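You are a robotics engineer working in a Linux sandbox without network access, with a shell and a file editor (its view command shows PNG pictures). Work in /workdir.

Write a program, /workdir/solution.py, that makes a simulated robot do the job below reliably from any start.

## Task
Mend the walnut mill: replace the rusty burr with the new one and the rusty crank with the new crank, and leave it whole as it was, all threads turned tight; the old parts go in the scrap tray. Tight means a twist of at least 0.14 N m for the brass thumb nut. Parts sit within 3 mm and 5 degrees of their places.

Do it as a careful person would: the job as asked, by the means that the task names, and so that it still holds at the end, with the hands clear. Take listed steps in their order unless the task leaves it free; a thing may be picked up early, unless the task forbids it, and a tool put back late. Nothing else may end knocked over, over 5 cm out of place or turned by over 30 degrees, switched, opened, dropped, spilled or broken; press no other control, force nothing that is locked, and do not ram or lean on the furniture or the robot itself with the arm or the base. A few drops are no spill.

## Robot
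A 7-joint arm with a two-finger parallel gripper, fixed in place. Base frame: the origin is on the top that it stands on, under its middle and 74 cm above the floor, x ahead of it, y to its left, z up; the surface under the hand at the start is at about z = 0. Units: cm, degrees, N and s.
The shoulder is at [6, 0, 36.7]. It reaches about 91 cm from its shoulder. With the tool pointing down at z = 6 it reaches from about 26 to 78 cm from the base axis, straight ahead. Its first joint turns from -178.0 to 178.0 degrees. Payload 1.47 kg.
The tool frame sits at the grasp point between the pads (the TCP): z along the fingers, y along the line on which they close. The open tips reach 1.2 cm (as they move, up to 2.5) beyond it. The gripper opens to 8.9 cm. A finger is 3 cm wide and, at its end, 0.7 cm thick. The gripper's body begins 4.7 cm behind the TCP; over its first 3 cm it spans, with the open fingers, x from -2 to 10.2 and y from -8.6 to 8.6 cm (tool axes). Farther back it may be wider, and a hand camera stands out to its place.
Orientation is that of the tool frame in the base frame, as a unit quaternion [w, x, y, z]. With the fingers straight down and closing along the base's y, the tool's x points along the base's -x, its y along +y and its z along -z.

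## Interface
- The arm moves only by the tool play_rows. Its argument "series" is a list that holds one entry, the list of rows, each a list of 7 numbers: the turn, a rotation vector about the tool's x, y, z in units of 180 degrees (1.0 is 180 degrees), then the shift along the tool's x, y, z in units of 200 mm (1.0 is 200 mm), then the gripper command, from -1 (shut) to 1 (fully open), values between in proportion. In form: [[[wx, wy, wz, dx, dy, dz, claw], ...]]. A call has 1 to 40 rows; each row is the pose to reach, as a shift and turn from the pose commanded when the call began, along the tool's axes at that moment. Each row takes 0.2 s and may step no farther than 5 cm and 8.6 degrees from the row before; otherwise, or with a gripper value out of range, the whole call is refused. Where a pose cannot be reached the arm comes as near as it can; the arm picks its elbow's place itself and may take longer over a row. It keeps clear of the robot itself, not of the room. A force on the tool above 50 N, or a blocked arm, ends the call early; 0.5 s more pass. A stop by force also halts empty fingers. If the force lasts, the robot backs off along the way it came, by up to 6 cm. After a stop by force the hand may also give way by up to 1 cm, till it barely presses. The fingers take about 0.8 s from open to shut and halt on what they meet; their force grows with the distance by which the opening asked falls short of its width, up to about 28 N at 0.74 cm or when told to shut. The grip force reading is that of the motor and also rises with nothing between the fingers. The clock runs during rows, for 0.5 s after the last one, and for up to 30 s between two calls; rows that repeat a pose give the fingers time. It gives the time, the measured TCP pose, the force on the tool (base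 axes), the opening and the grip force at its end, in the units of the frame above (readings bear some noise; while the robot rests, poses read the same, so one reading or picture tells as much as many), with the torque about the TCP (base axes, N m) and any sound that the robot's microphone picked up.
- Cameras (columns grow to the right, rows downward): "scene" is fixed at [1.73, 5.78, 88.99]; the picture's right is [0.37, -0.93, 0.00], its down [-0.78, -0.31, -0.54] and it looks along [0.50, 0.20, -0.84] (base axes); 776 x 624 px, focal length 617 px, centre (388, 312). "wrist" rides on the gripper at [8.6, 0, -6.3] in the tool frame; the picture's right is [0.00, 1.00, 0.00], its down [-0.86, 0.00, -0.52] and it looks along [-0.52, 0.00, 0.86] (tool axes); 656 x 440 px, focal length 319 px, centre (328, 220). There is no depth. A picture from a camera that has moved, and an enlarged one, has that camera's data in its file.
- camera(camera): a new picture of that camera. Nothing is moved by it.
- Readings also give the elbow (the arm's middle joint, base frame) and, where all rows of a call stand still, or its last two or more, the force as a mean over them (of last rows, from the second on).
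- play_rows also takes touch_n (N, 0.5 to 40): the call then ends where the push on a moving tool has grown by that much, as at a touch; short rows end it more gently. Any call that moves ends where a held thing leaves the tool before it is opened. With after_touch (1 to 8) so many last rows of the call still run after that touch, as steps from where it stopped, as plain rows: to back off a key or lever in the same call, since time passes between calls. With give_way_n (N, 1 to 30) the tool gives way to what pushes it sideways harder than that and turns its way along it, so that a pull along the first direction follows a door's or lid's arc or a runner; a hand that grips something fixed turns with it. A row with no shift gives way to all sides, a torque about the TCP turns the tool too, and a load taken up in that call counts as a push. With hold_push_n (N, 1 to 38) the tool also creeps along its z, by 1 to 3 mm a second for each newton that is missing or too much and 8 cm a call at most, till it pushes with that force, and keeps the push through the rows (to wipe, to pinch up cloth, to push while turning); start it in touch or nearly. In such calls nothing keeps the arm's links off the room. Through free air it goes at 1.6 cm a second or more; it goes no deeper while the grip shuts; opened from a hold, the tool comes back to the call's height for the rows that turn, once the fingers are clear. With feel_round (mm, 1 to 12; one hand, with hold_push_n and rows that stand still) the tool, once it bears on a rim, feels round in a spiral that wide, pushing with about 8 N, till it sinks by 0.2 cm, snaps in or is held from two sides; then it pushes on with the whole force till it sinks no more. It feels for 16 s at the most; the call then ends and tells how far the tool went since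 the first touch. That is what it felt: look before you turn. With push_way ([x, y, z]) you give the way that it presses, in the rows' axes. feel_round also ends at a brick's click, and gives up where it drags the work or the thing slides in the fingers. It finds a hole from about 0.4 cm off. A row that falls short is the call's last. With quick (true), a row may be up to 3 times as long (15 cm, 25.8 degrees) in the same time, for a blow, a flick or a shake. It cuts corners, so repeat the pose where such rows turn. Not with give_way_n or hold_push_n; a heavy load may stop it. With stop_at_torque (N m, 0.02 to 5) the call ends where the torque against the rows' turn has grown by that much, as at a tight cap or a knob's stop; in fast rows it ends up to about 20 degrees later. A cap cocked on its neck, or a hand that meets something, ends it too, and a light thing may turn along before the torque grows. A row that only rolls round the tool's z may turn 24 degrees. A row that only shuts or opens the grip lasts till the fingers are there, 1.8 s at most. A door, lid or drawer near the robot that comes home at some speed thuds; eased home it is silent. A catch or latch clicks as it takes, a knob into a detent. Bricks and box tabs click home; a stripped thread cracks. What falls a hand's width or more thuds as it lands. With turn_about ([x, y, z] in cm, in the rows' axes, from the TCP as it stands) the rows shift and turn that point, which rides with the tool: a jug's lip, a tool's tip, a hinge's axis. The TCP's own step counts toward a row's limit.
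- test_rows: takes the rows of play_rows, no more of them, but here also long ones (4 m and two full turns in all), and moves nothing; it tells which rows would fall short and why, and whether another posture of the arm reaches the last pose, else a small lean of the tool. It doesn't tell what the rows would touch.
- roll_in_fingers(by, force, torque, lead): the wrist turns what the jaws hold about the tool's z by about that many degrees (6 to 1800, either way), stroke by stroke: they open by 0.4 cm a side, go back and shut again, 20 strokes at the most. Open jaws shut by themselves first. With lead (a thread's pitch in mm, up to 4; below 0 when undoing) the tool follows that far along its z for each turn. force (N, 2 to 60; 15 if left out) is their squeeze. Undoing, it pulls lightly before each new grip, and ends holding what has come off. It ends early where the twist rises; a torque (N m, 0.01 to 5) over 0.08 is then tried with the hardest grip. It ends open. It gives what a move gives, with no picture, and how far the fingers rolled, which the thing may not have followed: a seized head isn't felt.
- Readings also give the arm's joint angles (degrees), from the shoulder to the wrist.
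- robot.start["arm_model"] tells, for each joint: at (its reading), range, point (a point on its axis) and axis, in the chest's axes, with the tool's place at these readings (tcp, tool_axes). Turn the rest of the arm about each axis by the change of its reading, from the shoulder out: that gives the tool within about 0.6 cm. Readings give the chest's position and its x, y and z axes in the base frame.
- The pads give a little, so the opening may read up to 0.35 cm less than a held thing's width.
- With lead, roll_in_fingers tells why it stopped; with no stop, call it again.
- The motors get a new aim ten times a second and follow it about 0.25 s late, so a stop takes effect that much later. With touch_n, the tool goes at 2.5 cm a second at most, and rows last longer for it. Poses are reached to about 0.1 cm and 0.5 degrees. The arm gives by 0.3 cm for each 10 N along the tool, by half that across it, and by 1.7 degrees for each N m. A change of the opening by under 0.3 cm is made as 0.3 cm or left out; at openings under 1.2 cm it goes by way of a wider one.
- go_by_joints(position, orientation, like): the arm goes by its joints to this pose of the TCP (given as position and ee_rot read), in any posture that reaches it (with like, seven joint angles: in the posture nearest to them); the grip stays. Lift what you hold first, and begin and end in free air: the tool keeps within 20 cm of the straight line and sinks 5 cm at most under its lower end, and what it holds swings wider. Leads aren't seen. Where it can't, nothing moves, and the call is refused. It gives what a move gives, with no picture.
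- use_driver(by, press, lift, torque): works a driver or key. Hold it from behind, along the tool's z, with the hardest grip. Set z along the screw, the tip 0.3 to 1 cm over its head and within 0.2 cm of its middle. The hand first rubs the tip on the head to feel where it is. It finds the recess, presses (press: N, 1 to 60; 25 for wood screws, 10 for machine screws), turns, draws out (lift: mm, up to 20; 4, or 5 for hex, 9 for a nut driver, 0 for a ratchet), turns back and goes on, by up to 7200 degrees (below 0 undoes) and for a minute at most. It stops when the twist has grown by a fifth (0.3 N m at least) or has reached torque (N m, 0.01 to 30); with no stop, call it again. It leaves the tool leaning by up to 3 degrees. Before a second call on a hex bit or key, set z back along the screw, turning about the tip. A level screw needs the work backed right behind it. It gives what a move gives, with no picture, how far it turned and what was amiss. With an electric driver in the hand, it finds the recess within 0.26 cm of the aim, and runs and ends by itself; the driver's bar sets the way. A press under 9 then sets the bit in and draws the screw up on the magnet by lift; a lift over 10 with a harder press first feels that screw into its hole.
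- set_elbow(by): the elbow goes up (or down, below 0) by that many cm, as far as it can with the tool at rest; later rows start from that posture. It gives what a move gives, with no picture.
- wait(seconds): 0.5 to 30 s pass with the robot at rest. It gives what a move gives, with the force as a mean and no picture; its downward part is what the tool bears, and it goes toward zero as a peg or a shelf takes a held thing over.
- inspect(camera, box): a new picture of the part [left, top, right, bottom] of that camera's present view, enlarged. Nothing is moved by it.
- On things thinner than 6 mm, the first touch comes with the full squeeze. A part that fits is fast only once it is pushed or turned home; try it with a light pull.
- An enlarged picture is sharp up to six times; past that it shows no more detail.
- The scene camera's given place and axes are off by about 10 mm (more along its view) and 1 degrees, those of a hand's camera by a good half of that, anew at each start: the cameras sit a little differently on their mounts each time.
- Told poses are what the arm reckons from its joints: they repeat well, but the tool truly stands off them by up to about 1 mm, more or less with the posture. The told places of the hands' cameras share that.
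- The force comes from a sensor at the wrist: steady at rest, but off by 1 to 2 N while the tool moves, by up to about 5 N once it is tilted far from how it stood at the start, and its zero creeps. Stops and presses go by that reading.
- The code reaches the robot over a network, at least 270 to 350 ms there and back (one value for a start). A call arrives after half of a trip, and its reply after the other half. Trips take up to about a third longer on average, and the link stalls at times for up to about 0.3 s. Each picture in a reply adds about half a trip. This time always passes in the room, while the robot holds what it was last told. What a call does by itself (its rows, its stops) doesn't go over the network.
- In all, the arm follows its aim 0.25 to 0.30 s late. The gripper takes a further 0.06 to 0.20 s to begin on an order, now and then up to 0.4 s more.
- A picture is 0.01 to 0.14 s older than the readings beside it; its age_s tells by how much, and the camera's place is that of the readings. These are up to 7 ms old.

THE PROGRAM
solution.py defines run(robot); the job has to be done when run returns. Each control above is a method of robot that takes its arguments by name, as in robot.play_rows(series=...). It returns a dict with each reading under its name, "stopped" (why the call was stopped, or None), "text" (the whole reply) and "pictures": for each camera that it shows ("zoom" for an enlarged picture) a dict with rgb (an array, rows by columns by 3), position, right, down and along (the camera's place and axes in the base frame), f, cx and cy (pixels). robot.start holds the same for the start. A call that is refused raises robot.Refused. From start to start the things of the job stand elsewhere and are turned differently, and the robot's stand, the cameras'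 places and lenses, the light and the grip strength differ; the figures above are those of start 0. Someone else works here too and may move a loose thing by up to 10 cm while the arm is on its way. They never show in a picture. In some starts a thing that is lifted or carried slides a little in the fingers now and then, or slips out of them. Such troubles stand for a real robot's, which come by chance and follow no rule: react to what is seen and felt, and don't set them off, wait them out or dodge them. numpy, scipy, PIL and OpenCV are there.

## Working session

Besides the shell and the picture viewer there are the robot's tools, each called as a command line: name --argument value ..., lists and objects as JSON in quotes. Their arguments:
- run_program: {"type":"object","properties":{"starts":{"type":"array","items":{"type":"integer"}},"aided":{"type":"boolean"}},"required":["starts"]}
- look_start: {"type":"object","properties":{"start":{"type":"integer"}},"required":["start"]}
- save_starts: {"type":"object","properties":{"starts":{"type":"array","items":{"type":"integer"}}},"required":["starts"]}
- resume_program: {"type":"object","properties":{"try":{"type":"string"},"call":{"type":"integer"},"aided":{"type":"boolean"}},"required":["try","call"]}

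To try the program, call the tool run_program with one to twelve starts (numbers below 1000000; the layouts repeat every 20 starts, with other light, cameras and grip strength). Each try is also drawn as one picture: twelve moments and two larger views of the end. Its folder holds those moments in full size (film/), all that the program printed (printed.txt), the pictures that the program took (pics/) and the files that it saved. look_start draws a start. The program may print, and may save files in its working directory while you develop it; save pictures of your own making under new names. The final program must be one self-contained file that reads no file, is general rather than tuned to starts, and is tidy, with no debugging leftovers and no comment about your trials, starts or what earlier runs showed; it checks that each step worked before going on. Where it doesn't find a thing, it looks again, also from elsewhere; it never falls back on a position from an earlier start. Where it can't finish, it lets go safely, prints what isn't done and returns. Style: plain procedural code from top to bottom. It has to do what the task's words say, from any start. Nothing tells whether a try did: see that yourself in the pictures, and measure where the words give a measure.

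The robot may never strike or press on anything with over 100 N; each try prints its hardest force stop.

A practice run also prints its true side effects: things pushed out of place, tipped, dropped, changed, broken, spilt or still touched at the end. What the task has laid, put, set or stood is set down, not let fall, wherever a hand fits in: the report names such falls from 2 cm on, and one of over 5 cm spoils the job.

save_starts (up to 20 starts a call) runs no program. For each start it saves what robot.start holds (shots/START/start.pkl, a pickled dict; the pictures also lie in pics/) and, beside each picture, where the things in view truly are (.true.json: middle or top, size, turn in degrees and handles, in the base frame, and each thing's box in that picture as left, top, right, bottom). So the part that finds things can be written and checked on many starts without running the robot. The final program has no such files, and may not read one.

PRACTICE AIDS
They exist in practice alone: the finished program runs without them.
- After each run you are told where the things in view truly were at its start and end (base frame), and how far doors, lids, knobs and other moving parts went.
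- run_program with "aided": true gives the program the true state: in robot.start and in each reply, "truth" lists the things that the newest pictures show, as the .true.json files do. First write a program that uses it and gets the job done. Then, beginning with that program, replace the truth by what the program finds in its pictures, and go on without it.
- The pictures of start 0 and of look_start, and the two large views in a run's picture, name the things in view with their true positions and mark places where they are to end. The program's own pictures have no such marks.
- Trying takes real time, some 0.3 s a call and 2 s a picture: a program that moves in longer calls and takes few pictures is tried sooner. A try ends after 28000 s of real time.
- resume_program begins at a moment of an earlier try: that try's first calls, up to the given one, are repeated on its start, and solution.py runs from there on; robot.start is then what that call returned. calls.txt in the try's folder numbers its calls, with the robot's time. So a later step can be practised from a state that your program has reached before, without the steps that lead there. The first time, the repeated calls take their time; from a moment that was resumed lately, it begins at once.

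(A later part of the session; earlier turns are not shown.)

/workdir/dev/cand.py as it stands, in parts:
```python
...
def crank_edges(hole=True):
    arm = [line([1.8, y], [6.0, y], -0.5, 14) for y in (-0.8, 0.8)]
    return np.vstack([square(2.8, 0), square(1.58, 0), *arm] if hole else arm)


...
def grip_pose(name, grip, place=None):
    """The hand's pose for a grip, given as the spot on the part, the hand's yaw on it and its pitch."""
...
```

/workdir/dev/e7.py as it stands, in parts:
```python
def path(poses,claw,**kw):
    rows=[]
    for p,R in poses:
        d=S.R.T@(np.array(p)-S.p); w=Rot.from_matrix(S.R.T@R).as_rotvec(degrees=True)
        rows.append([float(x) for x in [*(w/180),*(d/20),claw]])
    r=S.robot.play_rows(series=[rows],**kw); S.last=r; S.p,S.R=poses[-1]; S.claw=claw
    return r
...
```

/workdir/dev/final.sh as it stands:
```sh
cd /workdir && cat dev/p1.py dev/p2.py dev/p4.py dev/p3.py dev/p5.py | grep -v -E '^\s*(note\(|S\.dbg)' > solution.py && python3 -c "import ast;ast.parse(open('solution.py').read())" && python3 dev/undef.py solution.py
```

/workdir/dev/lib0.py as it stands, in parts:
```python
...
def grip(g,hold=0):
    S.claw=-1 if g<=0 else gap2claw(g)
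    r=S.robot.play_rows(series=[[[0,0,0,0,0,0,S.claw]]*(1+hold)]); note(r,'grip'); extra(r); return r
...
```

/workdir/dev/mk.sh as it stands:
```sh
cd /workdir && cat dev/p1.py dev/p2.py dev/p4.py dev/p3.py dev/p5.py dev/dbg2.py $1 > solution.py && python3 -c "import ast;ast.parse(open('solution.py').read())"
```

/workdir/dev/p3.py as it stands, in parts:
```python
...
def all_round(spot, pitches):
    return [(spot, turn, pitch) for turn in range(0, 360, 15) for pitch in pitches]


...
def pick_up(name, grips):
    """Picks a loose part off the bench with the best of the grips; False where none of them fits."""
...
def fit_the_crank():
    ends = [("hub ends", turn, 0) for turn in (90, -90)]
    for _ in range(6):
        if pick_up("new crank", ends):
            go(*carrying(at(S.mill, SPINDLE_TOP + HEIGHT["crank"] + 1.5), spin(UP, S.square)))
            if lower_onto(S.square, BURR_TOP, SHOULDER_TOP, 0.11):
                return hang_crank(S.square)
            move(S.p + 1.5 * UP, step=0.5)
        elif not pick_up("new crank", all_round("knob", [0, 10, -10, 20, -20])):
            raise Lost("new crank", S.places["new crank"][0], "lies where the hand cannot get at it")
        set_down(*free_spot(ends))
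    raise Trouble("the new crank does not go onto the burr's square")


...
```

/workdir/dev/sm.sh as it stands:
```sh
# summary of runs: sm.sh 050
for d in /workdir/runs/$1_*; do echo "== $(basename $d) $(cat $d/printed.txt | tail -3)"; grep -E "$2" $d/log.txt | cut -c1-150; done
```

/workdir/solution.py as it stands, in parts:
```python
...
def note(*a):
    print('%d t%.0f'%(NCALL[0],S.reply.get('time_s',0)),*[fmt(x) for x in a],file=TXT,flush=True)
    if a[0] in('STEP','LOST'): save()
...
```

run_program --starts '[506,500,503,508,510,511]' --aided true

```text
start 506: the program ran to its end; ended at 465 s after 227 calls; force stops 0; side effects: none; picture: runs/084_start506/film.png
truly, at the start (base frame, cm): new burr middle [51.1, 12.7, 4.4], turned 113.0 degrees; enamel hopper middle [43.8, 19.8, 9.8], turned -135.0 degrees; new crank middle [30.3, 12.9, 2.3], turned 82.0 degrees; brass thumb nut middle [43.8, 19.8, 15.3], turned -135.0 degrees; rusty burr middle [43.8, 19.8, 9.9], turned -135.0 degrees; rusty crank middle [40.9, 16.9, 15.5], turned -135.0 degrees; scrap top [61.5, 40.3, 0.4], turned -135.0 degrees; leaflet middle [59.8, -4.8, 13.3], turned -137.0 degrees
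truly, at the end (base frame, cm): new burr middle [51.1, 12.7, 4.4], turned 113.0 degrees; enamel hopper middle [43.8, 19.8, 9.8], turned -135.0 degrees; new crank middle [33.6, 6.1, 2.3], turned -32.0 degrees; brass thumb nut middle [30.1, 31.6, 1.0], turned -74.0 degrees; rusty burr middle [43.8, 19.8, 9.9], turned -134.0 degrees; rusty crank middle [40.9, 16.6, 15.1], turned -132.0 degrees; scrap top [61.5, 40.3, 0.4], turned -135.0 degrees; scrap tray middle [61.5, 40.3, 1.4], turned -135.0 degrees

start 500: the program ran to its end; ended at 756 s after 358 calls; force stops 0; side effects: none; picture: runs/084_start500/film.png
truly, at the start (base frame, cm): new burr middle [46.4, 11.4, 4.4], turned -16.0 degrees; enamel hopper middle [54.5, 23.3, 9.8], turned -135.0 degrees; new crank middle [26.6, 6.7, 2.3], turned 126.0 degrees; brass thumb nut middle [54.5, 23.3, 15.3], turned -135.0 degrees; rusty burr middle [54.5, 23.3, 9.9], turned -135.0 degrees; rusty crank middle [51.5, 20.4, 15.5], turned -135.0 degrees; scrap top [72.1, 43.8, 0.4], turned -135.0 degrees; leaflet middle [59.8, -1.3, 13.3], turned -130.0 degrees
truly, at the end (base frame, cm): new burr middle [46.4, 11.4, 4.4], turned -16.0 degrees; enamel hopper middle [54.5, 23.3, 9.8], turned -135.0 degrees; new crank middle [32.4, 23.3, 2.3], turned 178.0 degrees; brass thumb nut middle [16.7, 26.5, 1.0], turned -179.0 degrees; rusty burr middle [54.5, 23.3, 9.9], turned -134.0 degrees; rusty crank middle [51.5, 20.2, 15.1], turned -132.0 degrees; scrap top [72.1, 43.8, 0.4], turned -135.0 degrees; leaflet middle [59.8, -1.3, 13.3], turned -130.0 degrees

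start 503: the program ran to its end; ended at 789 s after 363 calls; force stops 0; side effects: none; picture: runs/084_start503/film.png
truly, at the start (base frame, cm): new burr middle [30.5, 23.1, 4.4], turned 180.0 degrees; enamel hopper middle [17.0, 45.0, 9.8], turned -90.0 degrees; new crank middle [8.8, 46.7, 2.3], turned 93.0 degrees; brass thumb nut middle [17.0, 45.0, 15.3], turned -90.0 degrees; rusty burr middle [17.0, 45.0, 9.9], turned -90.0 degrees; rusty crank middle [17.0, 40.9, 15.5], turned -90.0 degrees; scrap top [15.0, 72.0, 0.4], turned -90.0 degrees
truly, at the end (base frame, cm): new burr middle [28.5, 25.2, 4.4], turned 92.0 degrees; enamel hopper middle [17.0, 45.0, 9.8], turned -90.0 degrees; new crank middle [19.5, 17.0, 2.3], turned -76.0 degrees; brass thumb nut middle [3.2, 33.4, 1.0], turned -61.0 degrees; rusty burr middle [17.0, 45.0, 9.9], turned -89.0 degrees; rusty crank middle [17.1, 40.7, 15.1], turned -87.0 degrees; scrap top [15.0, 72.0, 0.4], turned -90.0 degrees; leaflet middle [44.5, 54.5, 13.3], turned -107.0 degrees

start 508: the program ran to its end; ended at 687 s after 315 calls; force stops 0; side effects: none; picture: runs/084_start508/film.png
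truly, at the start (base frame, cm): new burr middle [21.7, -2.9, 4.4], turned -40.0 degrees; enamel hopper middle [50.0, -7.0, 9.8], turned 180.0 degrees; new crank middle [29.4, -5.5, 2.3], turned 80.0 degrees; brass thumb nut middle [50.0, -7.0, 15.3], turned -180.0 degrees; rusty burr middle [50.0, -7.0, 9.9], turned 180.0 degrees; rusty crank middle [45.9, -7.0, 15.5], turned -180.0 degrees; scrap top [77.0, -5.0, 0.4], turned 180.0 degrees
truly, at the end (base frame, cm): new burr middle [21.7, -2.9, 4.4], turned -40.0 degrees; enamel hopper middle [50.0, -7.0, 9.8], turned 180.0 degrees; new crank middle [50.0, 19.2, 2.3], turned -110.0 degrees; brass thumb nut middle [59.0, 8.7, 1.0], turned -140.0 degrees; rusty burr middle [50.0, -7.0, 9.9], turned -179.0 degrees; rusty crank middle [45.7, -7.1, 15.1], turned -177.0 degrees; scrap top [77.0, -5.0, 0.4], turned 180.0 degrees; scrap tray middle [77.0, -5.0, 1.4], turned 180.0 degrees

start 510: the program ran to its end; ended at 203 s after 101 calls; force stops 0; side effects: none; picture: runs/084_start510/film.png
truly, at the start (base frame, cm): new burr middle [25.5, 28.1, 4.4], turned 120.0 degrees; enamel hopper middle [40.3, 16.3, 9.8], turned -135.0 degrees; new crank middle [31.1, -1.5, 2.3], turned -172.0 degrees; brass thumb nut middle [40.3, 16.3, 15.3], turned -135.0 degrees; rusty burr middle [40.3, 16.3, 9.9], turned -135.0 degrees; rusty crank middle [37.4, 13.3, 15.5], turned -135.0 degrees; scrap top [58.0, 36.8, 0.4], turned -135.0 degrees; leaflet middle [62.0, -10.8, 13.3], turned -132.0 degrees
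truly, at the end (base frame, cm): new burr middle [25.5, 28.1, 4.4], turned 120.0 degrees; enamel hopper middle [40.3, 16.3, 9.8], turned -135.0 degrees; new crank middle [31.1, -1.5, 2.3], turned -172.0 degrees; brass thumb nut middle [37.2, 33.9, 1.0], turned -83.0 degrees; rusty burr middle [40.3, 16.3, 9.9], turned -134.0 degrees; rusty crank middle [37.4, 13.1, 15.1], turned -132.0 degrees; scrap top [58.0, 36.8, 0.4], turned -135.0 degrees; leaflet middle [62.0, -10.8, 13.3], turned -132.0 degrees

start 511: the program ran to its end; ended at 168 s after 82 calls; force stops 0; side effects: none; picture: runs/084_start511/film.png
truly, at the start (base frame, cm): new burr middle [52.6, 11.1, 4.4], turned 114.0 degrees; enamel hopper middle [43.8, 19.8, 9.8], turned -135.0 degrees; new crank middle [22.4, 10.0, 2.3], turned 105.0 degrees; brass thumb nut middle [43.8, 19.8, 15.3], turned -135.0 degrees; rusty burr middle [43.8, 19.8, 9.9], turned -135.0 degrees; rusty crank middle [40.9, 16.9, 15.5], turned -135.0 degrees; scrap top [61.5, 40.3, 0.4], turned -135.0 degrees; leaflet middle [64.9, -0.4, 13.3], turned -138.0 degrees
truly, at the end (base frame, cm): new burr middle [52.6, 11.1, 4.4], turned 114.0 degrees; enamel hopper middle [43.8, 19.8, 9.8], turned -135.0 degrees; new crank middle [22.4, 10.0, 2.3], turned 105.0 degrees; brass thumb nut middle [43.8, 19.8, 16.1], turned 28.0 degrees; rusty burr middle [43.8, 19.8, 9.9], turned -134.0 degrees; rusty crank middle [40.9, 16.6, 15.1], turned -132.0 degrees; scrap top [61.5, 40.3, 0.4], turned -135.0 degrees; leaflet middle [64.9, -0.4, 13.3], turned -138.0 degrees; scrap tray middle [61.5, 40.3, 1.4], turned -135.0 degrees
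```

```bash
cd /workdir && sh dev/sm.sh 084 "LOST|DUMPED|RECOVERED|FAILED|NOPICK|any grip|nudge|STOPPED|Trouble|Lost" | cut -c1-135
```

```text
== 084_start500 
103 t218 DUMPED [17.1  -6.89  0.  ]
131 t266 any grip 2.24 [20.84 -7.    4.45] [ 16.41 -25.27   4.45  -4.15   2.27  18.53] 2.35 3.55 [0. 0. 1.]
157 t330 RECOVERED new crank (array([32.71, 15.48,  1.1 ]), 118.94726837297881)
171 t362 DUMPED [17.1  16.68  0.  ]
197 t405 any grip 1.31 [18.18 16.8   3.27] [ 20.76  54.06   3.27 -51.78   8.84   8.85] 2.90 4.10 [0. 0. 1.]
244 t494 RECOVERED nut (array([16.75, 26.46,  1.9 ]), -116.81641839979099)
244 t494 NOPICK new burr
259 t527 DUMPED [17.54 -3.09  0.  ]
285 t571 any grip -2.55 [19.52 -9.83  4.5 ] [ 16.71 -36.03   4.5  -43.15  -1.92  17.32] 1.10 2.30 [ 0. -1.  0.]
303 t626 any grip 2.04 [17.56 -0.23  3.91] [11.56 -1.14  3.91 18.86 -8.63 27.21] 2.35 3.55 [0. 0. 1.]
327 t688 any grip 2.45 [28.7  22.71  4.27] [ 32.11  45.01   4.27 -59.63   0.64   0.13] 2.35 3.55 [0. 0. 1.]
358 t756 RECOVERED new crank (array([36.51, 23.25,  1.1 ]), 179.12295435857257)
== 084_start503 
105 t219 DUMPED [17.93  5.44  0.  ]
131 t265 any grip -0.74 [20.67  8.02  3.64] [16.72 28.66  3.64 17.64  3.39 15.58] 1.10 2.30 [0. 1. 0.]
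158 t332 any grip 1.17 [-6.88 38.6   3.28] [ 40.69 108.45   3.28  41.6   -8.27  11.45] 2.35 3.55 [0.   0.26 0.97]
190 t406 RECOVERED new crank (array([-4.96, 52.43,  1.1 ]), 175.9062492565207)
206 t444 DUMPED [ 16.83 -10.95   0.  ]
231 t492 any grip 1.36 [ 16.39 -11.48   3.27] [ 15.49 -47.85   3.27  41.13 -22.37  23.55] 2.90 4.10 [0. 0. 1.]
256 t556 RECOVERED nut (array([ 3.14, 33.36,  1.9 ]), 18.66896479651782)
270 t587 DUMPED [16.99 19.73  0.  ]
297 t631 any grip 2.00 [16.42 18.85  5.19] [ 21.54  61.07   5.19 118.29  12.87   7.63] 2.15 3.35 [0. 0. 1.]
324 t708 RECOVERED new burr (array([28.51, 25.11,  8.7 ]), -1.3729282939065517)
338 t746 DUMPED [17.4  18.73  0.  ]
363 t788 RECOVERED new crank (array([18.33, 20.91,  1.1 ]), -75.58393309737494)
== 084_start506 
103 t218 DUMPED [16.58  4.34  0.  ]
187 t375 any grip 1.16 [19.83  4.81  3.38] [14.64 19.16  3.38 12.31 -7.92 28.49] 2.35 3.55 [0. 0. 1.]
217 t443 RECOVERED new crank (array([30.16,  8.22,  1.1 ]), -31.891500372139117)
227 t462 STOPPED stopped in row 5: the held thing left the tool; the commanded pose is now the measured one
    if not pick_up(name,grips): note('NOPICK',name); continue
    raise Lost(held.name, p, "slipped out of the fingers")
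<run_path>.Lost: the nut slipped out of the fingers
== 084_start508 
102 t216 DUMPED [ 16.96 -10.84   0.  ]
139 t290 any grip 1.52 [19.11 -9.63  3.54] [ 16.27 -36.32   3.54   4.76  -3.03  37.61] 2.35 3.55 [0. 0. 1.]
147 t319 STOPPED stopped in row 28: the held thing left the tool; the commanded pose is now the measured one
174 t370 any grip 0.28 [27.17  8.42  3.69] [  22.78   21.69    3.69 -155.05   -3.02    1.87] 2.35 3.55 [ 0.   -0.57  0.82]
209 t453 any grip 0.86 [45.03  6.65  3.19] [ 39.6    9.67   3.19 135.57   5.71   6.33] 2.35 3.55 [ 0.   -0.57  0.82]
234 t514 RECOVERED new crank (array([44.79, 15.93,  1.1 ]), -114.26443167537612)
249 t554 DUMPED [17.71 16.93  0.  ]
276 t598 any grip 1.75 [17.2  16.76  3.33] [ 20.16  56.24   3.33 -49.98  17.31  12.06] 2.90 4.10 [0. 0. 1.]
306 t669 RECOVERED nut (array([58.9 ,  8.63,  1.9 ]), 144.28179137604042)
306 t669 NOPICK new burr
    if not pick_up(name,grips): note('NOPICK',name); continue
    raise Lost(name, p, "is not where it was")
<run_path>.Lost: the new crank is not where it was
== 084_start510 
    if not pick_up(name,grips): note('NOPICK',name); continue
    raise Lost(name, S.places[name][0], "could not be picked up")
<run_path>.Lost: the new crank could not be picked up
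== 084_start511 
82 t167 STOPPED stopped in row 1: the held thing left the tool; the commanded pose is now the measured one
    raise Lost(held.name, p, "slipped out of the fingers")
<run_path>.Lost: the nut slipped out of the fingers
```

```bash
cd /workdir && tail -n 32 runs/084_start510/log.txt | grep -v "^  \(File\|  [a-z]\)" | cut -c1-150 | head -24; tail -n 12 runs/084_start510/moves.txt | cut -c1-190; echo; awk '$1>=197 && $1<=244 || ($1=="T" && $2>=197 && $2<=244)' runs/084_start500/log.txt | cut -c1-150
```

```text
35 t49 survey [-0.25  0.16  1.02 -0.54 -0.27  0.11] {'mill': (array([40.3 , 16.23, 16.3 ]), -134.60913971975526), 'tray': (array([57.8 , 36.73,  2.  ]
54 t106 pull 0.35 9.52
60 t120 pull 0.35 7.17
66 t134 pull 0.35 8.65
72 t148 pull 0.35 6.11
78 t162 pull 0.35 0.41
79 t164 pull 0.60 0.52
86 t183 grip new crank ('knob', 165, -10) 2.29
      T 88 brass thumb nut [37.2, 33.9, 1.0] -83.0 0
      T 88 rusty burr [40.3, 16.3, 9.9] -134.0 0
      T 88 rusty crank [37.4, 13.1, 15.1] -132.0 9
88 t189 look new crank [34.24 -1.04  1.1 ] -171.00 0.27
89 t189 grip new crank ('knob', 165, -10) 2.29
91 t192 look new crank [33.6  -1.18  1.1 ] -171.12 0.24
92 t192 grip new crank ('knob', 0, 0) 2.49
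94 t195 look new crank [27.15 -2.21  1.1 ] 9.73 0.51
95 t195 grip new crank ('knob', 165, -10) 2.29
97 t198 look new crank [34.39 -1.06  1.1 ] -171.19 0.24
98 t198 grip new crank ('knob', 165, -10) 2.29
100 t201 look new crank [34.2  -1.07  1.1 ] -170.93 0.24
101 t201 EXC Traceback (most recent call last):
           ~~~~~~~^^^^^^^^^^^^
<run_path>.Lost: the new crank could not be picked up

80 play_rows run/remove_nut/move t 165.4 [40.27 16.16 20.71] [170.2  -0.   -0.1] F [-0.2, 0.2, -0.9] M [-0.02, -0.03, 0.0] gap 2.95 [17, -6, 9, 146, 2, 40, -146] 
81 play_rows set_down/go/travel t 173.5 [37.2  34.    6.84] [60.  0.  0.] F [-0.4, 0.1, -0.4] M [-0.01, -0.07, 0.0] gap 2.95 [41, 28, 5, 130, -7, 23, -8] 
82 play_rows remove_nut/set_down/move t 174.8 [37.21 33.98  4.66] [60.   0.1  0.1] F [-0.5, 0.4, -0.8] M [-0.06, -0.09, 0.0] gap 2.95 [42, 32, 5, 129, -8, 20, -7] 
83 play_rows set_down/touch/move t 178.5 [37.25 33.97  2.89] [60.   0.1  0.1] F [-0.9, 0.2, 0.3] M [-0.03, -0.11, 0.0] gap 2.95 [42, 34, 4, 128, -8, 18, -7] stopped in row 14: the force on t
84 play_rows remove_nut/set_down/move t 179.6 [37.14 34.01  2.97] [60.   0.1  0.1] F [-0.5, 0.2, -0.8] M [-0.04, -0.08, 0.01] gap 2.95 [42, 34, 4, 128, -8, 18, -7] 
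85 play_rows set_down/let_go/fingers t 181.0 [37.17 33.99  2.94] [60.   0.1  0.1] F [-0.5, 0.1, -0.2] M [-0.02, -0.08, 0.01] gap 4.2 [42, 34, 4, 128, -8, 18, -7] 
86 play_rows remove_nut/set_down/move t 182.7 [37.17 33.94  7.97] [60.   0.1 -0.1] F [-0.1, 0.4, 0.3] M [-0.06, -0.03, 0.0] gap 4.2 [41, 26, 6, 130, -7, 24, -8] 
87 play_rows pick_up/go/travel t 189.4 [26.88 -1.86 17.29] [-8.9 10.4  0. ] F [-0.4, 0.1, 0.3] M [-0.03, -0.09, 0.01] gap 3.79 [6, -29, -14, 170, -8, 49, 9] 
90 play_rows pick_up/go/travel t 192.0 [26.19 -2.18 17.29] [-8.9 10.1  0. ] F [-0.4, 0.6, 0.1] M [-0.09, -0.07, 0.01] gap 3.79 [5, -32, -14, 172, -9, 50, 9] 
93 play_rows pick_up/go/travel t 195.4 [35.06 -1.59 17.3 ] [-0.1 -0.1  0.1] F [-0.9, 0.4, 0.2] M [-0.06, -0.15, 0.0] gap 3.79 [10, -18, -14, 164, -8, 34, 2] 
96 play_rows pick_up/go/travel t 198.4 [26.85 -1.81 17.27] [-9.   9.7 -0.1] F [-0.6, 0.4, 0.1] M [-0.07, -0.1, 0.01] gap 3.79 [5, -30, -13, 171, -8, 49, 9] 
99 play_rows pick_up/go/travel t 201.3 [26.23 -2.14 17.28] [-9.   9.8 -0.1] F [-0.8, 0.6, 0.3] M [-0.08, -0.13, 0.02] gap 3.79 [4, -32, -13, 172, -8, 50, 9] 

197 t405 fallen nut [16.47 16.33  1.  ] [16.49 16.7   1.94] tilt 2 0.60
197 t405 any grip 1.31 [18.18 16.8   3.27] [ 20.76  54.06   3.27 -51.78   8.84   8.85] 2.90 4.10 [0. 0. 1.]
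      T 209 brass thumb nut [16.7, 26.5, 1.0] -179.0 0
218 t450 fallen nut [16.48 16.67  0.93] [14.35 17.33  1.44] tilt 98 0.00
244 t494 fallen nut [16.47 26.33  1.  ] [16.75 26.46  1.96] tilt 1 0.57
244 t494 RECOVERED nut (array([16.75, 26.46,  1.9 ]), -116.81641839979099)
244 t494 grip new burr ('shaft', 255, -10) 0.10
244 t494 NOPICK new burr
244 t494 grip new crank ('knob', 285, 0) 2.50
```

```bash
cd /workdir && cat > dev/t21.py <<'E'
import importlib.util,numpy as np
spec=importlib.util.spec_from_file_location('s','/workdir/dev/cand.py'); m=importlib.util.module_from_spec(spec); spec.loader.exec_module(m)
A=np.array([[0,1,0],[-.86,0,-.52],[-.52,0,.86]]).T; o=np.array([8.6,0,-6.3]); E=m.crank_edges()[:,:3]+[0,0,1.1]
for pitch in (0,10,-10,20,-20):
    row=[]
    for turn in range(0,181,15):
        p,R=m.grip_pose('new crank',('knob',turn,pitch),(np.array([0,0,1.1]),0)); s=[]
        for h in (13,3.5):
            d=((E-p-h*m.UP)@R-o)@A; u=319*d[:,:2]/d[:,2:]
            s.append(np.mean((abs(u[:,0])<325)&(abs(u[:,1])<217)))
        row.append('%d:%.1f/%.1f'%(turn,*s))
    print(pitch,*row)
E
python3 dev/t21.py; grep -h "grip new crank ('knob'" runs/0{75,76,79,80}_*/log.txt | cut -d' ' -f6- | sort | uniq -c; grep -h -A3 "grip new crank ('knob'" runs/0{75,76,79,80}_*/log.txt | grep look | awk '{print $NF}' | tr '\n' ' '
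```

```text
0 0:1.0/1.0 15:1.0/1.0 30:1.0/1.0 45:1.0/1.0 60:1.0/1.0 75:1.0/1.0 90:1.0/1.0 105:1.0/1.0 120:1.0/1.0 135:1.0/1.0 150:1.0/1.0 165:1.0/0.9 180:1.0/0.9
10 0:1.0/1.0 15:1.0/1.0 30:1.0/1.0 45:1.0/1.0 60:1.0/1.0 75:1.0/1.0 90:1.0/1.0 105:1.0/1.0 120:1.0/1.0 135:1.0/1.0 150:1.0/1.0 165:1.0/1.0 180:1.0/1.0
-10 0:1.0/1.0 15:1.0/1.0 30:1.0/1.0 45:1.0/1.0 60:1.0/1.0 75:1.0/1.0 90:1.0/1.0 105:1.0/1.0 120:1.0/1.0 135:0.9/1.0 150:0.6/0.9 165:0.4/0.7 180:0.4/0.6
20 0:1.0/1.0 15:1.0/1.0 30:1.0/1.0 45:1.0/1.0 60:1.0/1.0 75:1.0/1.0 90:1.0/1.0 105:1.0/1.0 120:1.0/1.0 135:1.0/1.0 150:1.0/1.0 165:1.0/1.0 180:1.0/1.0
-20 0:1.0/1.0 15:1.0/1.0 30:1.0/1.0 45:1.0/1.0 60:1.0/1.0 75:1.0/1.0 90:1.0/1.0 105:1.0/1.0 120:0.8/1.0 135:0.3/1.0 150:0.2/0.7 165:0.2/0.6 180:0.1/0.5
      3 ('knob', 225, 0) 1.02
      2 ('knob', 255, -10) 2.21
      2 ('knob', 285, -10) 2.01
      1 ('knob', 300, 0) 2.50
      3 ('knob', 60, -20) 0.88
      1 ('knob', 60, 0) 1.49
      1 ('knob', 60, 0) 1.76
      2 ('knob', 90, -10) 2.30
      1 ('knob', 90, -20) 0.49
0.85 0.92 0.92 0.87 0.98 0.92 0.98 0.97 0.94 0.93 0.88 0.92 0.60 0.94 0.92 0.97 0.96 0.93 0.86 0.90 0.92 0.88 0.89 0.95 0.92 0.56 0.89 0.84 0.89 0.94 
```

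```bash
cd /workdir && python3 - <<'E'
def sub(f,a,b):
    s=open(f).read(); assert s.count(a)==1,(f,a,s.count(a)); open(f,'w').write(s.replace(a,b))
sub('dev/p3.py','''    ends = [("hub ends", turn, 0) for turn in (90, -90)]
''','''    ends = [("hub ends", turn, 0) for turn in (90, -90)]
    # A camera that stands over the hub and is tipped back would not see it.
    knob = [grip for grip in all_round("knob", [0, 10, -10, 20, -20]) if grip[2] >= 0 or abs(grip[1] - 180) > 60]
''')
sub('dev/p3.py','''pick_up("new crank", all_round("knob", [0, 10, -10, 20, -20]))''','''pick_up("new crank", knob)''')
E
cat > dev/chk.py <<'E'
# summary of debug runs
import sys,glob,re,os
for r in sys.argv[1:]:
    for d in sorted(glob.glob(f'/workdir/runs/{r}_*')):
        L=open(d+'/log.txt').read(); lost=re.findall(r'LOST (.*)',L)
        if lost or 'DONE' not in L: print(os.path.basename(d),'DONE' if 'DONE' in L else 'NOT DONE '+open(d+'/printed.txt').read()[:80],lost,'shifts',L.count('any grip'),'nudges',L.count(' nudge '))
E
sh dev/mk.sh
```

```text
(no output)
```

run_program --starts '[506,526,546,531,551,528,520,530,523,527,535,539]' --aided false

```text
start 506: the program ran to its end; ended at 565 s after 267 calls; force stops 0; side effects: none; picture: runs/085_start506/film.png
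truly, at the start (base frame, cm): new burr middle [51.1, 12.7, 4.4], turned 113.0 degrees; enamel hopper middle [43.8, 19.8, 9.8], turned -135.0 degrees; new crank middle [30.3, 12.9, 2.3], turned 82.0 degrees; brass thumb nut middle [43.8, 19.8, 15.3], turned -135.0 degrees; rusty burr middle [43.8, 19.8, 9.9], turned -135.0 degrees; rusty crank middle [40.9, 16.9, 15.5], turned -135.0 degrees; scrap top [61.5, 40.3, 0.4], turned -135.0 degrees; leaflet middle [59.8, -4.8, 13.3], turned -137.0 degrees
truly, at the end (base frame, cm): new burr middle [43.9, 19.8, 9.9], turned -135.0 degrees; enamel hopper middle [43.8, 19.8, 9.8], turned -135.0 degrees; new crank middle [41.0, 16.9, 15.5], turned -134.0 degrees; brass thumb nut middle [43.8, 19.8, 15.3], turned 24.0 degrees; rusty burr middle [60.3, 36.2, 4.8], turned -132.0 degrees; rusty crank middle [60.8, 42.1, 2.7], turned -165.0 degrees; scrap top [61.5, 40.3, 0.4], turned -135.0 degrees; leaflet middle [59.8, -4.8, 13.3], turned -137.0 degrees; scrap tray middle [61.5, 40.3, 1.4], turned -135.0 degrees

start 526: the program ran to its end; ended at 870 s after 416 calls; force stops 0; side effects: none; picture: runs/085_start526/film.png
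truly, at the start (base frame, cm): new burr middle [51.1, 12.7, 4.4], turned 113.0 degrees; enamel hopper middle [43.8, 19.8, 9.8], turned -135.0 degrees; new crank middle [30.3, 12.9, 2.3], turned 82.0 degrees; brass thumb nut middle [43.8, 19.8, 15.3], turned -135.0 degrees; rusty burr middle [43.8, 19.8, 9.9], turned -135.0 degrees; rusty crank middle [40.9, 16.9, 15.5], turned -135.0 degrees; scrap top [61.5, 40.3, 0.4], turned -135.0 degrees; scrap tray middle [61.5, 40.3, 1.4], turned -135.0 degrees; leaflet middle [59.8, -4.8, 13.3], turned -137.0 degrees
truly, at the end (base frame, cm): new burr middle [43.9, 19.8, 9.9], turned -135.0 degrees; enamel hopper middle [43.8, 19.8, 9.8], turned -135.0 degrees; new crank middle [41.0, 17.0, 15.5], turned -135.0 degrees; brass thumb nut middle [43.8, 19.8, 15.3], turned 24.0 degrees; rusty burr middle [59.8, 36.2, 4.8], turned -132.0 degrees; rusty crank middle [60.2, 42.1, 2.7], turned -165.0 degrees; scrap top [61.6, 40.3, 0.4], turned -135.0 degrees; leaflet middle [59.8, -4.8, 13.3], turned -137.0 degrees; scrap tray middle [61.6, 40.3, 1.4], turned -135.0 degrees

start 546: the program ran to its end; ended at 568 s after 276 calls; force stops 0; side effects: none; picture: runs/085_start546/film.png
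truly, at the start (base frame, cm): new burr middle [51.1, 12.7, 4.4], turned 113.0 degrees; enamel hopper middle [43.8, 19.8, 9.8], turned -135.0 degrees; new crank middle [30.3, 12.9, 2.3], turned 82.0 degrees; brass thumb nut middle [43.8, 19.8, 15.3], turned -135.0 degrees; rusty burr middle [43.8, 19.8, 9.9], turned -135.0 degrees; rusty crank middle [40.9, 16.9, 15.5], turned -135.0 degrees; scrap top [61.5, 40.3, 0.4], turned -135.0 degrees
truly, at the end (base frame, cm): new burr middle [43.9, 19.9, 9.9], turned -134.0 degrees; enamel hopper middle [43.8, 19.8, 9.8], turned -135.0 degrees; new crank middle [41.0, 17.0, 15.5], turned -135.0 degrees; brass thumb nut middle [43.8, 19.8, 15.3], turned 39.0 degrees; rusty burr middle [60.3, 36.2, 4.8], turned -132.0 degrees; rusty crank middle [60.7, 42.0, 2.7], turned -165.0 degrees; scrap top [61.5, 40.3, 0.4], turned -135.0 degrees; leaflet middle [59.8, -4.8, 13.3], turned -137.0 degrees; scrap tray middle [61.5, 40.3, 1.4], turned -135.0 degrees

start 531: the program ran to its end; ended at 617 s after 288 calls; force stops 0; side effects: none; picture: runs/085_start531/film.png
truly, at the start (base frame, cm): new burr middle [52.6, 11.1, 4.4], turned 114.0 degrees; enamel hopper middle [43.8, 19.8, 9.8], turned -135.0 degrees; new crank middle [22.4, 10.0, 2.3], turned 105.0 degrees; brass thumb nut middle [43.8, 19.8, 15.3], turned -135.0 degrees; rusty burr middle [43.8, 19.8, 9.9], turned -135.0 degrees; rusty crank middle [40.9, 16.9, 15.5], turned -135.0 degrees; scrap top [61.5, 40.3, 0.4], turned -135.0 degrees; leaflet middle [64.9, -0.4, 13.3], turned -138.0 degrees
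truly, at the end (base frame, cm): new burr middle [43.8, 19.8, 9.9], turned -134.0 degrees; enamel hopper middle [43.8, 19.8, 9.8], turned -135.0 degrees; new crank middle [41.0, 16.9, 15.5], turned -134.0 degrees; brass thumb nut middle [43.8, 19.8, 15.3], turned 26.0 degrees; rusty burr middle [59.8, 36.2, 4.8], turned -129.0 degrees; rusty crank middle [60.4, 42.0, 2.7], turned -164.0 degrees; scrap top [61.5, 40.3, 0.4], turned -135.0 degrees; leaflet middle [64.9, -0.4, 13.3], turned -138.0 degrees; scrap tray middle [61.5, 40.3, 1.4], turned -135.0 degrees

start 551: the program ran to its end; ended at 596 s after 277 calls; force stops 0; side effects: none; picture: runs/085_start551/film.png
truly, at the start (base frame, cm): new burr middle [52.6, 11.1, 4.4], turned 114.0 degrees; enamel hopper middle [43.8, 19.8, 9.8], turned -135.0 degrees; new crank middle [22.4, 10.0, 2.3], turned 105.0 degrees; brass thumb nut middle [43.8, 19.8, 15.3], turned -135.0 degrees; rusty burr middle [43.8, 19.8, 9.9], turned -135.0 degrees; rusty crank middle [40.9, 16.9, 15.5], turned -135.0 degrees; scrap top [61.5, 40.3, 0.4], turned -135.0 degrees; scrap tray middle [61.5, 40.3, 1.4], turned -135.0 degrees
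truly, at the end (base frame, cm): new burr middle [43.9, 19.8, 9.9], turned -135.0 degrees; enamel hopper middle [43.8, 19.8, 9.8], turned -135.0 degrees; new crank middle [41.0, 16.9, 15.5], turned -134.0 degrees; brass thumb nut middle [43.8, 19.8, 15.3], turned 42.0 degrees; rusty burr middle [59.9, 36.2, 4.8], turned -132.0 degrees; rusty crank middle [60.3, 42.1, 2.7], turned -165.0 degrees; scrap top [61.5, 40.3, 0.4], turned -135.0 degrees; leaflet middle [64.9, -0.4, 13.3], turned -138.0 degrees; scrap tray middle [61.5, 40.3, 1.4], turned -135.0 degrees

start 528: the program ran to its end; ended at 578 s after 273 calls; force stops 0; side effects: none; picture: runs/085_start528/film.png
truly, at the start (base frame, cm): new burr middle [21.7, -2.9, 4.4], turned -40.0 degrees; enamel hopper middle [50.0, -7.0, 9.8], turned 180.0 degrees; new crank middle [29.4, -5.5, 2.3], turned 80.0 degrees; brass thumb nut middle [50.0, -7.0, 15.3], turned -180.0 degrees; rusty burr middle [50.0, -7.0, 9.9], turned 180.0 degrees; rusty crank middle [45.9, -7.0, 15.5], turned -180.0 degrees; scrap top [77.0, -5.0, 0.4], turned 180.0 degrees
truly, at the end (base frame, cm): new burr middle [50.0, -7.1, 9.9], turned 0.0 degrees; enamel hopper middle [50.0, -7.0, 9.8], turned -180.0 degrees; new crank middle [45.9, -7.1, 15.5], turned -180.0 degrees; brass thumb nut middle [50.0, -7.0, 15.3], turned -22.0 degrees; rusty burr middle [79.9, -7.8, 4.8], turned -167.0 degrees; rusty crank middle [78.5, -3.1, 2.7], turned 30.0 degrees; scrap top [77.0, -5.0, 0.4], turned -180.0 degrees; scrap tray middle [77.0, -5.0, 1.4], turned -180.0 degrees; leaflet middle [41.1, -41.0, 13.3], turned 175.0 degrees

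start 520: the program ran to its end; ended at 750 s after 351 calls; force stops 0; side effects: none; picture: runs/085_start520/film.png
truly, at the start (base frame, cm): new burr middle [46.4, 11.4, 4.4], turned -16.0 degrees; enamel hopper middle [54.5, 23.3, 9.8], turned -135.0 degrees; new crank middle [26.6, 6.7, 2.3], turned 126.0 degrees; brass thumb nut middle [54.5, 23.3, 15.3], turned -135.0 degrees; rusty burr middle [54.5, 23.3, 9.9], turned -135.0 degrees; rusty crank middle [51.5, 20.4, 15.5], turned -135.0 degrees; scrap top [72.1, 43.8, 0.4], turned -135.0 degrees; leaflet middle [59.8, -1.3, 13.3], turned -130.0 degrees
truly, at the end (base frame, cm): new burr middle [54.5, 23.3, 9.9], turned 136.0 degrees; enamel hopper middle [54.5, 23.3, 9.8], turned -135.0 degrees; new crank middle [51.7, 20.3, 15.5], turned -134.0 degrees; brass thumb nut middle [54.5, 23.3, 15.3], turned 10.0 degrees; rusty burr middle [73.9, 41.9, 4.8], turned -130.0 degrees; rusty crank middle [71.3, 45.7, 2.7], turned 59.0 degrees; scrap top [72.2, 43.8, 0.4], turned -135.0 degrees; leaflet middle [59.8, -1.3, 13.3], turned -130.0 degrees; scrap tray middle [72.2, 43.8, 1.4], turned -135.0 degrees

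start 530: the program ran to its end; ended at 545 s after 257 calls; force stops 0; side effects: none; picture: runs/085_start530/film.png
truly, at the start (base frame, cm): new burr middle [25.5, 28.1, 4.4], turned 120.0 degrees; enamel hopper middle [40.3, 16.3, 9.8], turned -135.0 degrees; new crank middle [31.1, -1.5, 2.3], turned -172.0 degrees; brass thumb nut middle [40.3, 16.3, 15.3], turned -135.0 degrees; rusty burr middle [40.3, 16.3, 9.9], turned -135.0 degrees; rusty crank middle [37.4, 13.3, 15.5], turned -135.0 degrees; scrap top [58.0, 36.8, 0.4], turned -135.0 degrees
truly, at the end (base frame, cm): new burr middle [40.4, 16.3, 9.9], turned 46.0 degrees; enamel hopper middle [40.3, 16.3, 9.8], turned -135.0 degrees; new crank middle [37.5, 13.4, 15.5], turned -134.0 degrees; brass thumb nut middle [40.3, 16.3, 15.3], turned 41.0 degrees; rusty burr middle [53.1, 34.4, 4.8], turned -129.0 degrees; rusty crank middle [58.2, 34.3, 2.7], turned -105.0 degrees; scrap top [58.0, 36.8, 0.4], turned -135.0 degrees; leaflet middle [62.0, -10.8, 13.3], turned -132.0 degrees; scrap tray middle [58.0, 36.8, 1.4], turned -135.0 degrees

start 523: the program ran to its end; ended at 575 s after 271 calls; force stops 0; side effects: none; picture: runs/085_start523/film.png
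truly, at the start (base frame, cm): new burr middle [30.5, 23.1, 4.4], turned 180.0 degrees; enamel hopper middle [17.0, 45.0, 9.8], turned -90.0 degrees; new crank middle [8.8, 46.7, 2.3], turned 93.0 degrees; brass thumb nut middle [17.0, 45.0, 15.3], turned -90.0 degrees; rusty burr middle [17.0, 45.0, 9.9], turned -90.0 degrees; rusty crank middle [17.0, 40.9, 15.5], turned -90.0 degrees; scrap top [15.0, 72.0, 0.4], turned -90.0 degrees
truly, at the end (base frame, cm): new burr middle [17.0, 45.0, 9.9], turned -90.0 degrees; enamel hopper middle [17.0, 45.0, 9.8], turned -90.0 degrees; new crank middle [17.1, 41.0, 15.5], turned -90.0 degrees; brass thumb nut middle [17.0, 45.0, 15.3], turned 68.0 degrees; rusty burr middle [16.8, 77.0, 4.8], turned -91.0 degrees; rusty crank middle [13.0, 73.5, 2.7], turned 120.0 degrees; scrap top [15.0, 72.0, 0.4], turned -90.0 degrees; leaflet middle [44.5, 54.5, 13.3], turned -107.0 degrees; scrap tray middle [15.0, 72.0, 1.4], turned -90.0 degrees

start 527: the program ran to its end; ended at 1283 s after 612 calls; force stops 0; side effects: none; picture: runs/085_start527/film.png
truly, at the start (base frame, cm): new burr middle [25.7, 19.3, 4.4], turned -32.0 degrees; enamel hopper middle [54.5, 23.3, 9.8], turned -135.0 degrees; new crank middle [60.7, 11.8, 2.3], turned -15.0 degrees; brass thumb nut middle [54.5, 23.3, 15.3], turned -135.0 degrees; rusty burr middle [54.5, 23.3, 9.9], turned -135.0 degrees; rusty crank middle [51.5, 20.4, 15.5], turned -135.0 degrees; scrap top [72.1, 43.8, 0.4], turned -135.0 degrees; leaflet middle [73.4, -1.2, 13.3], turned -134.0 degrees
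truly, at the end (base frame, cm): new burr middle [54.5, 23.3, 9.9], turned -46.0 degrees; enamel hopper middle [54.4, 23.3, 9.8], turned -132.0 degrees; new crank middle [51.6, 20.4, 15.5], turned -136.0 degrees; brass thumb nut middle [54.5, 23.3, 15.3], turned 18.0 degrees; rusty burr middle [70.8, 46.5, 4.8], turned -127.0 degrees; rusty crank middle [74.0, 43.1, 2.7], turned 30.0 degrees; scrap top [72.2, 43.8, 0.4], turned -135.0 degrees; leaflet middle [73.5, -1.3, 13.3], turned -134.0 degrees; scrap tray middle [72.2, 43.8, 1.4], turned -135.0 degrees

start 535: the program ran to its end; ended at 625 s after 299 calls; force stops 0; side effects: none; picture: runs/085_start535/film.png
truly, at the start (base frame, cm): new burr middle [45.2, 10.0, 4.4], turned 116.0 degrees; enamel hopper middle [43.8, 26.9, 9.8], turned -135.0 degrees; new crank middle [32.6, 18.7, 2.3], turned -41.0 degrees; brass thumb nut middle [43.8, 26.9, 15.3], turned -135.0 degrees; rusty burr middle [43.8, 26.9, 9.9], turned -135.0 degrees; rusty crank middle [40.9, 24.0, 15.5], turned -135.0 degrees; scrap top [61.5, 47.4, 0.4], turned -135.0 degrees; scrap tray middle [61.5, 47.4, 1.4], turned -135.0 degrees
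truly, at the end (base frame, cm): new burr middle [43.9, 26.9, 9.9], turned 135.0 degrees; enamel hopper middle [43.9, 26.9, 9.8], turned -135.0 degrees; new crank middle [41.0, 24.0, 15.5], turned -135.0 degrees; brass thumb nut middle [43.8, 26.9, 15.3], turned 11.0 degrees; rusty burr middle [66.6, 49.7, 4.8], turned -124.0 degrees; rusty crank middle [61.4, 49.8, 2.7], turned 75.0 degrees; scrap top [61.5, 47.4, 0.4], turned -135.0 degrees; leaflet middle [71.6, 12.1, 13.3], turned -127.0 degrees; scrap tray middle [61.5, 47.4, 1.4], turned -135.0 degrees

start 539: the program ran to its end; ended at 608 s after 275 calls; force stops 0; side effects: none; picture: runs/085_start539/film.png
truly, at the start (base frame, cm): new burr middle [33.8, 38.2, 4.4], turned 51.0 degrees; enamel hopper middle [47.4, 23.3, 9.8], turned -135.0 degrees; new crank middle [56.7, 16.4, 2.3], turned -151.0 degrees; brass thumb nut middle [47.4, 23.3, 15.3], turned -135.0 degrees; rusty burr middle [47.4, 23.3, 9.9], turned -135.0 degrees; rusty crank middle [44.5, 20.4, 15.5], turned -135.0 degrees; scrap top [65.1, 43.8, 0.4], turned -135.0 degrees
truly, at the end (base frame, cm): new burr middle [47.4, 23.4, 9.9], turned 45.0 degrees; enamel hopper middle [47.4, 23.3, 9.8], turned -135.0 degrees; new crank middle [44.5, 20.5, 15.5], turned -135.0 degrees; brass thumb nut middle [47.4, 23.3, 15.3], turned 11.0 degrees; rusty burr middle [70.2, 46.1, 4.8], turned -134.0 degrees; rusty crank middle [64.9, 46.3, 2.7], turned 75.0 degrees; scrap top [65.1, 43.8, 0.4], turned -135.0 degrees; leaflet middle [75.8, 6.5, 13.3], turned -128.0 degrees; scrap tray middle [65.1, 43.8, 1.4], turned -135.0 degrees
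```

```bash
cd /workdir && python3 dev/chk.py 085; grep -c "note(" solution.py; grep -E "LOST|any grip|nudge|hopper [^h]*\]|STOPPED" runs/085_start527/log.txt | grep -v "^ " | cut -c1-150
```

```text
085_start520 DONE ['the new crank slipped out of the fingers'] shifts 1 nudges 0
085_start526 DONE ['the new crank slipped out of the fingers'] shifts 3 nudges 0
085_start527 DONE ['the new crank slipped out of the fingers', 'the new crank slipped out of the fingers', 'the new crank slipped out of the fingers', 'the new crank slipped out of the fingers'] shifts 2 nudges 0
25
164 t350 STOPPED stopped in row 2: the held thing left the tool; the commanded pose is now the measured one
164 t354 LOST the new crank slipped out of the fingers
203 t432 hopper [-0.05  0.1  -0.07] 2.04
238 t492 STOPPED stopped in row 1: the held thing left the tool; the commanded pose is now the measured one
238 t493 LOST the new crank slipped out of the fingers
279 t573 hopper [-0.03 -0.07 -0.08] 1.60
291 t599 STOPPED stopped in row 21: the held thing left the tool; the commanded pose is now the measured one
291 t605 LOST the new crank slipped out of the fingers
335 t689 any grip 1.21 [58.26  5.79  3.16] [ 52.58   6.33   3.16 -29.68 -23.   -42.52] 2.35 3.55 [0. 0. 1.]
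371 t786 hopper [ 0.04  0.06 -0.06] 1.87
385 t817 LOST the new crank slipped out of the fingers
414 t865 any grip 2.42 [47.85 16.09 15.59] [  44.84   21.03   15.59 -146.49    3.11   -7.15] 2.35 3.55 [0. 0. 1.]
462 t988 hopper [-0.01  0.07 -0.05] 1.69
```

```bash
cd /workdir && for c in 164 238 291 385; do awk -v c=$c '$1>=c-5 && $1<=c' runs/085_start527/moves.txt | sed -E 's/ +/ /g; s/\[-?[0-9]+, -?[0-9]+, -?[0-9]+, [-0-9, ]+\]//' | cut -c1-200; echo; done; awk '($1>=150 && $1<=204) || ($1>=225 && $1<=281)' runs/085_start527/log.txt | cut -c1-130
```

```text
159 play_rows fit_the_crank/pick_up/move t 343.3 [64.95 10.63 7.34] [44.4 -0. -0.3] F [0.2, -0.2, -0.4] M [0.03, 0.03, -0.02] gap 3.64  
160 play_rows pick_up/touch/move t 346.3 [64.93 10.64 4.31] [44.4 -0. -0.3] F [0.0, 0.0, -0.1] M [0.0, 0.0, -0.02] gap 3.64  
161 play_rows pick_up/take_hold/fingers t 348.1 [64.91 10.62 4.29] [44.4 -0. -0.3] F [0.2, 0.1, -0.3] M [-0.01, -0.06, -0.02] gap 2.36  
163 play_rows fit_the_crank/pick_up/move t 350.3 [64.99 10.6 6.5 ] [44.4 -0.1 -0.3] F [-0.8, 0.5, 2.4] M [-0.06, 0.02, -0.02] gap 1.88  
164 play_rows set_down/go/travel t 353.5 [64.8 10.59 9.81] [44.4 0.1 -0.2] F [0.0, -0.2, -0.5] M [0.03, 0.0, -0.02] gap 0.0  stopped in row 2: the held thing left the tool; the commanded pose is now t

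233 play_rows pick_up/touch/move t 486.5 [45.54 7.58 3.02] [-119.7 0.1 0.1] F [0.1, -0.1, -0.4] M [0.02, 0.01, -0.02] gap 3.48  stopped in row 28: the force on the tool changed by as much as was asked
234 play_rows fit_the_crank/pick_up/move t 487.6 [45.53 7.62 3.11] [-119.6 0.1 0.1] F [0.1, -0.1, -0.5] M [0.01, 0.0, -0.02] gap 3.48  
235 play_rows pick_up/take_hold/fingers t 489.5 [45.53 7.62 3.12] [-119.6 0.2 0.1] F [0.2, -0.3, 0.3] M [0.03, -0.04, -0.03] gap 2.8  
237 play_rows fit_the_crank/pick_up/move t 491.6 [45.56 7.53 5.1 ] [-119.7 0.2 0.1] F [0.1, -0.2, -0.5] M [0.02, 0.01, -0.02] gap 2.8  
238 play_rows fit_the_crank/go/travel t 493.4 [45.44 7.57 5.58] [-119.7 0.1 0.1] F [-0.1, -0.3, -0.5] M [0.04, -0.01, -0.02] gap 0.0  stopped in row 1: the held thing left the tool; the commanded pose

286 play_rows pick_up/touch/move t 593.6 [44.94 7.79 3. ] [-131.5 -0.2 0.1] F [0.0, 0.0, -0.1] M [0.03, 0.02, -0.02] gap 3.6  stopped in row 29: the force on the tool changed by as much as was asked; 
287 play_rows fit_the_crank/pick_up/move t 594.6 [44.96 7.8 3.11] [-131.5 -0.2 0.1] F [0.2, -0.4, -0.7] M [0.06, 0.02, -0.02] gap 3.6  
288 play_rows pick_up/take_hold/fingers t 596.5 [44.95 7.8 3.1 ] [-131.5 -0.2 0.1] F [0.0, -0.3, -0.5] M [0.07, 0.02, -0.03] gap 2.8  
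290 play_rows fit_the_crank/pick_up/move t 598.7 [44.85 7.8 5.05] [-131.5 -0.1 -0. ] F [0.2, -0.2, -1.4] M [0.07, 0.05, -0.02] gap 2.8  
291 play_rows fit_the_crank/go/travel t 604.7 [48.7 12.39 22.06] [-41.2 0. 0. ] F [0.5, -0.2, -0.5] M [0.04, 0.05, -0.02] gap 0.0  stopped in row 21: the held thing left the tool; the commanded pose i

381 play_rows fit_the_crank/pick_up/move t 807.2 [40.12 11.61 5.07] [2.5 0.2 0.1] F [0.4, -0.1, -1.7] M [0.05, 0.06, -0.02] gap 2.8  
382 play_rows fit_the_crank/go/travel t 811.0 [54.37 23.22 19.8 ] [-43.7 0.1 -0. ] F [0.6, 0.0, -1.2] M [0.04, 0.04, -0.02] gap 2.8  
383 play_rows fit_the_crank/lower_onto/move t 813.0 [54.35 23.33 17.63] [-43.7 0. 0.1] F [0.4, -0.1, -1.1] M [0.04, 0.0, -0.02] gap 2.8  
385 play_rows lower_onto/touch/move t 817.2 [54.68 23.46 17.23] [-43.6 -0.1 0.7] F [-0.3, -0.7, 0.0] M [-0.01, 0.02, -0.01] gap 1.44  stopped in row 11: the force on the tool changed by as much as was

154 t334 burr seated [-0.04 -0.    0.05] 1.19 0.90
154 t334 STEP new crank
154 t334 grip new crank ('hub ends', 90, 0) -0.13
154 t334 grip new crank ('knob', 60, 0) 1.51
156 t339 look new crank [56.8  12.78  1.1 ] -15.28 0.97
158 t341 look new crank [56.85 12.79  1.1 ] -15.48 0.92
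164 t350 STOPPED stopped in row 2: the held thing left the tool; the commanded pose is now the measured one
164 t354 LOST the new crank slipped out of the fingers
191 t402 fallen new crank [57.96 14.26  1.  ] [57.08 13.32  1.08] tilt 2 0.59
203 t432 hopper [-0.05  0.1  -0.07] 2.04
203 t432 STEP new crank
203 t432 grip new crank ('hub ends', 90, 0) -0.11
203 t432 grip new crank ('knob', 60, 0) 1.33
227 t471 grip new crank ('hub ends', -90, 0) 2.24
229 t476 look new crank [45.55  7.63  1.1 ] -29.97 0.97
231 t478 look new crank [45.54  7.62  1.1 ] -29.65 0.95
238 t492 STOPPED stopped in row 1: the held thing left the tool; the commanded pose is now the measured one
238 t493 LOST the new crank slipped out of the fingers
264 t540 fallen new crank [45.54  7.62  1.1 ] [44.88  7.85  1.14] tilt 2 0.54
279 t573 hopper [-0.03 -0.07 -0.08] 1.60
279 t573 STEP new crank
279 t573 grip new crank ('hub ends', -90, 0) 2.21
```

```bash
cd /workdir && sh dev/final.sh | tail -3; cp solution.py dev/final_v2.py; md5sum solution.py; grep -c "note(\|dbg\|traceback\|pickle\|truth" solution.py; diff dev/final_v1.py solution.py
```

```text
unused local gap in finger_tips
unused globals ['run']
S never stored set() never read set()
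a333c869f601ec7ca1fc96e70b13c602  solution.py
0
107c107
<     return min(64.3 - span, span - 14, np.hypot(*out[:2]) - 19.5, radius - 14, turn_left / 3)
---
>     return min(64.3 - span, span - 14, np.hypot(*out[:2]) - 19.5, radius - np.interp(p[2], [8, 16], [7, 14]), turn_left / 3)
534c534
<     heights[box(ground[..., 0], ground[..., 1] - 4, 29, 37)] = 11      # the arm keeps this clear of its own base
---
>     heights[room_by_base(ground) < 1.5] = 0
548a549,554
> def room_by_base(points, underside=0):
>     """The distance to the robot's own base plate, which is taken to reach down to underside."""
>     outside = np.maximum([-14, -13.2, underside] - points, points - [14, 22.2, 10])
>     return np.linalg.norm(np.maximum(outside, 0), axis=-1)
> 
> 
571a578,579
>     if "base" not in ignore:
>         mapped = np.minimum(mapped, room_by_base(points) - 0.5)
1368a1377,1378
>     # A camera that stands over the hub and is tipped back would not see it.
>     knob = [grip for grip in all_round("knob", [0, 10, -10, 20, -20]) if grip[2] >= 0 or abs(grip[1] - 180) > 60]
1375c1385
<         elif not pick_up("new crank", all_round("knob", [0, 10, -10, 20, -20])):
---
>         elif not pick_up("new crank", knob):
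1531,1532c1541,1543
<     """As room_at, but with room in the hopper and under it."""
<     return np.minimum.reduce([room_by_mill(points), post_distance(points, posts_of("mill")[2:]), room_at(points, ["mill"])]).min()
---
>     """As room_at, but with room in the hopper, under it and under the robot's raised base plate."""
>     return min(room_by_mill(points).min(), post_distance(points, posts_of("mill")[2:]).min(),
>                room_by_base(points, 4.6).min(), room_at(points, ["mill", "base"]).min())
1580a1592,1593
>         if room_by_base(placed + 5 * heading).mean() < min(room_by_base(placed).mean() - 0.1, 12):
>             continue
1611a1625,1630
>     elif room_by_base(placed).min() < 5:
>         moved = np.vstack([placed, tcp + hand_points(opening) @ R.T]) + UP
>         out = max(map(way, range(0, 360, 15)), key=lambda heading: room_at(moved + 8 * heading).min())
>         move(S.p + 0.5 * UP, step=0.25)
>         move(S.p + 8 * out, step=0.5)
>         move(at(S.p, 12), step=1.5)
```

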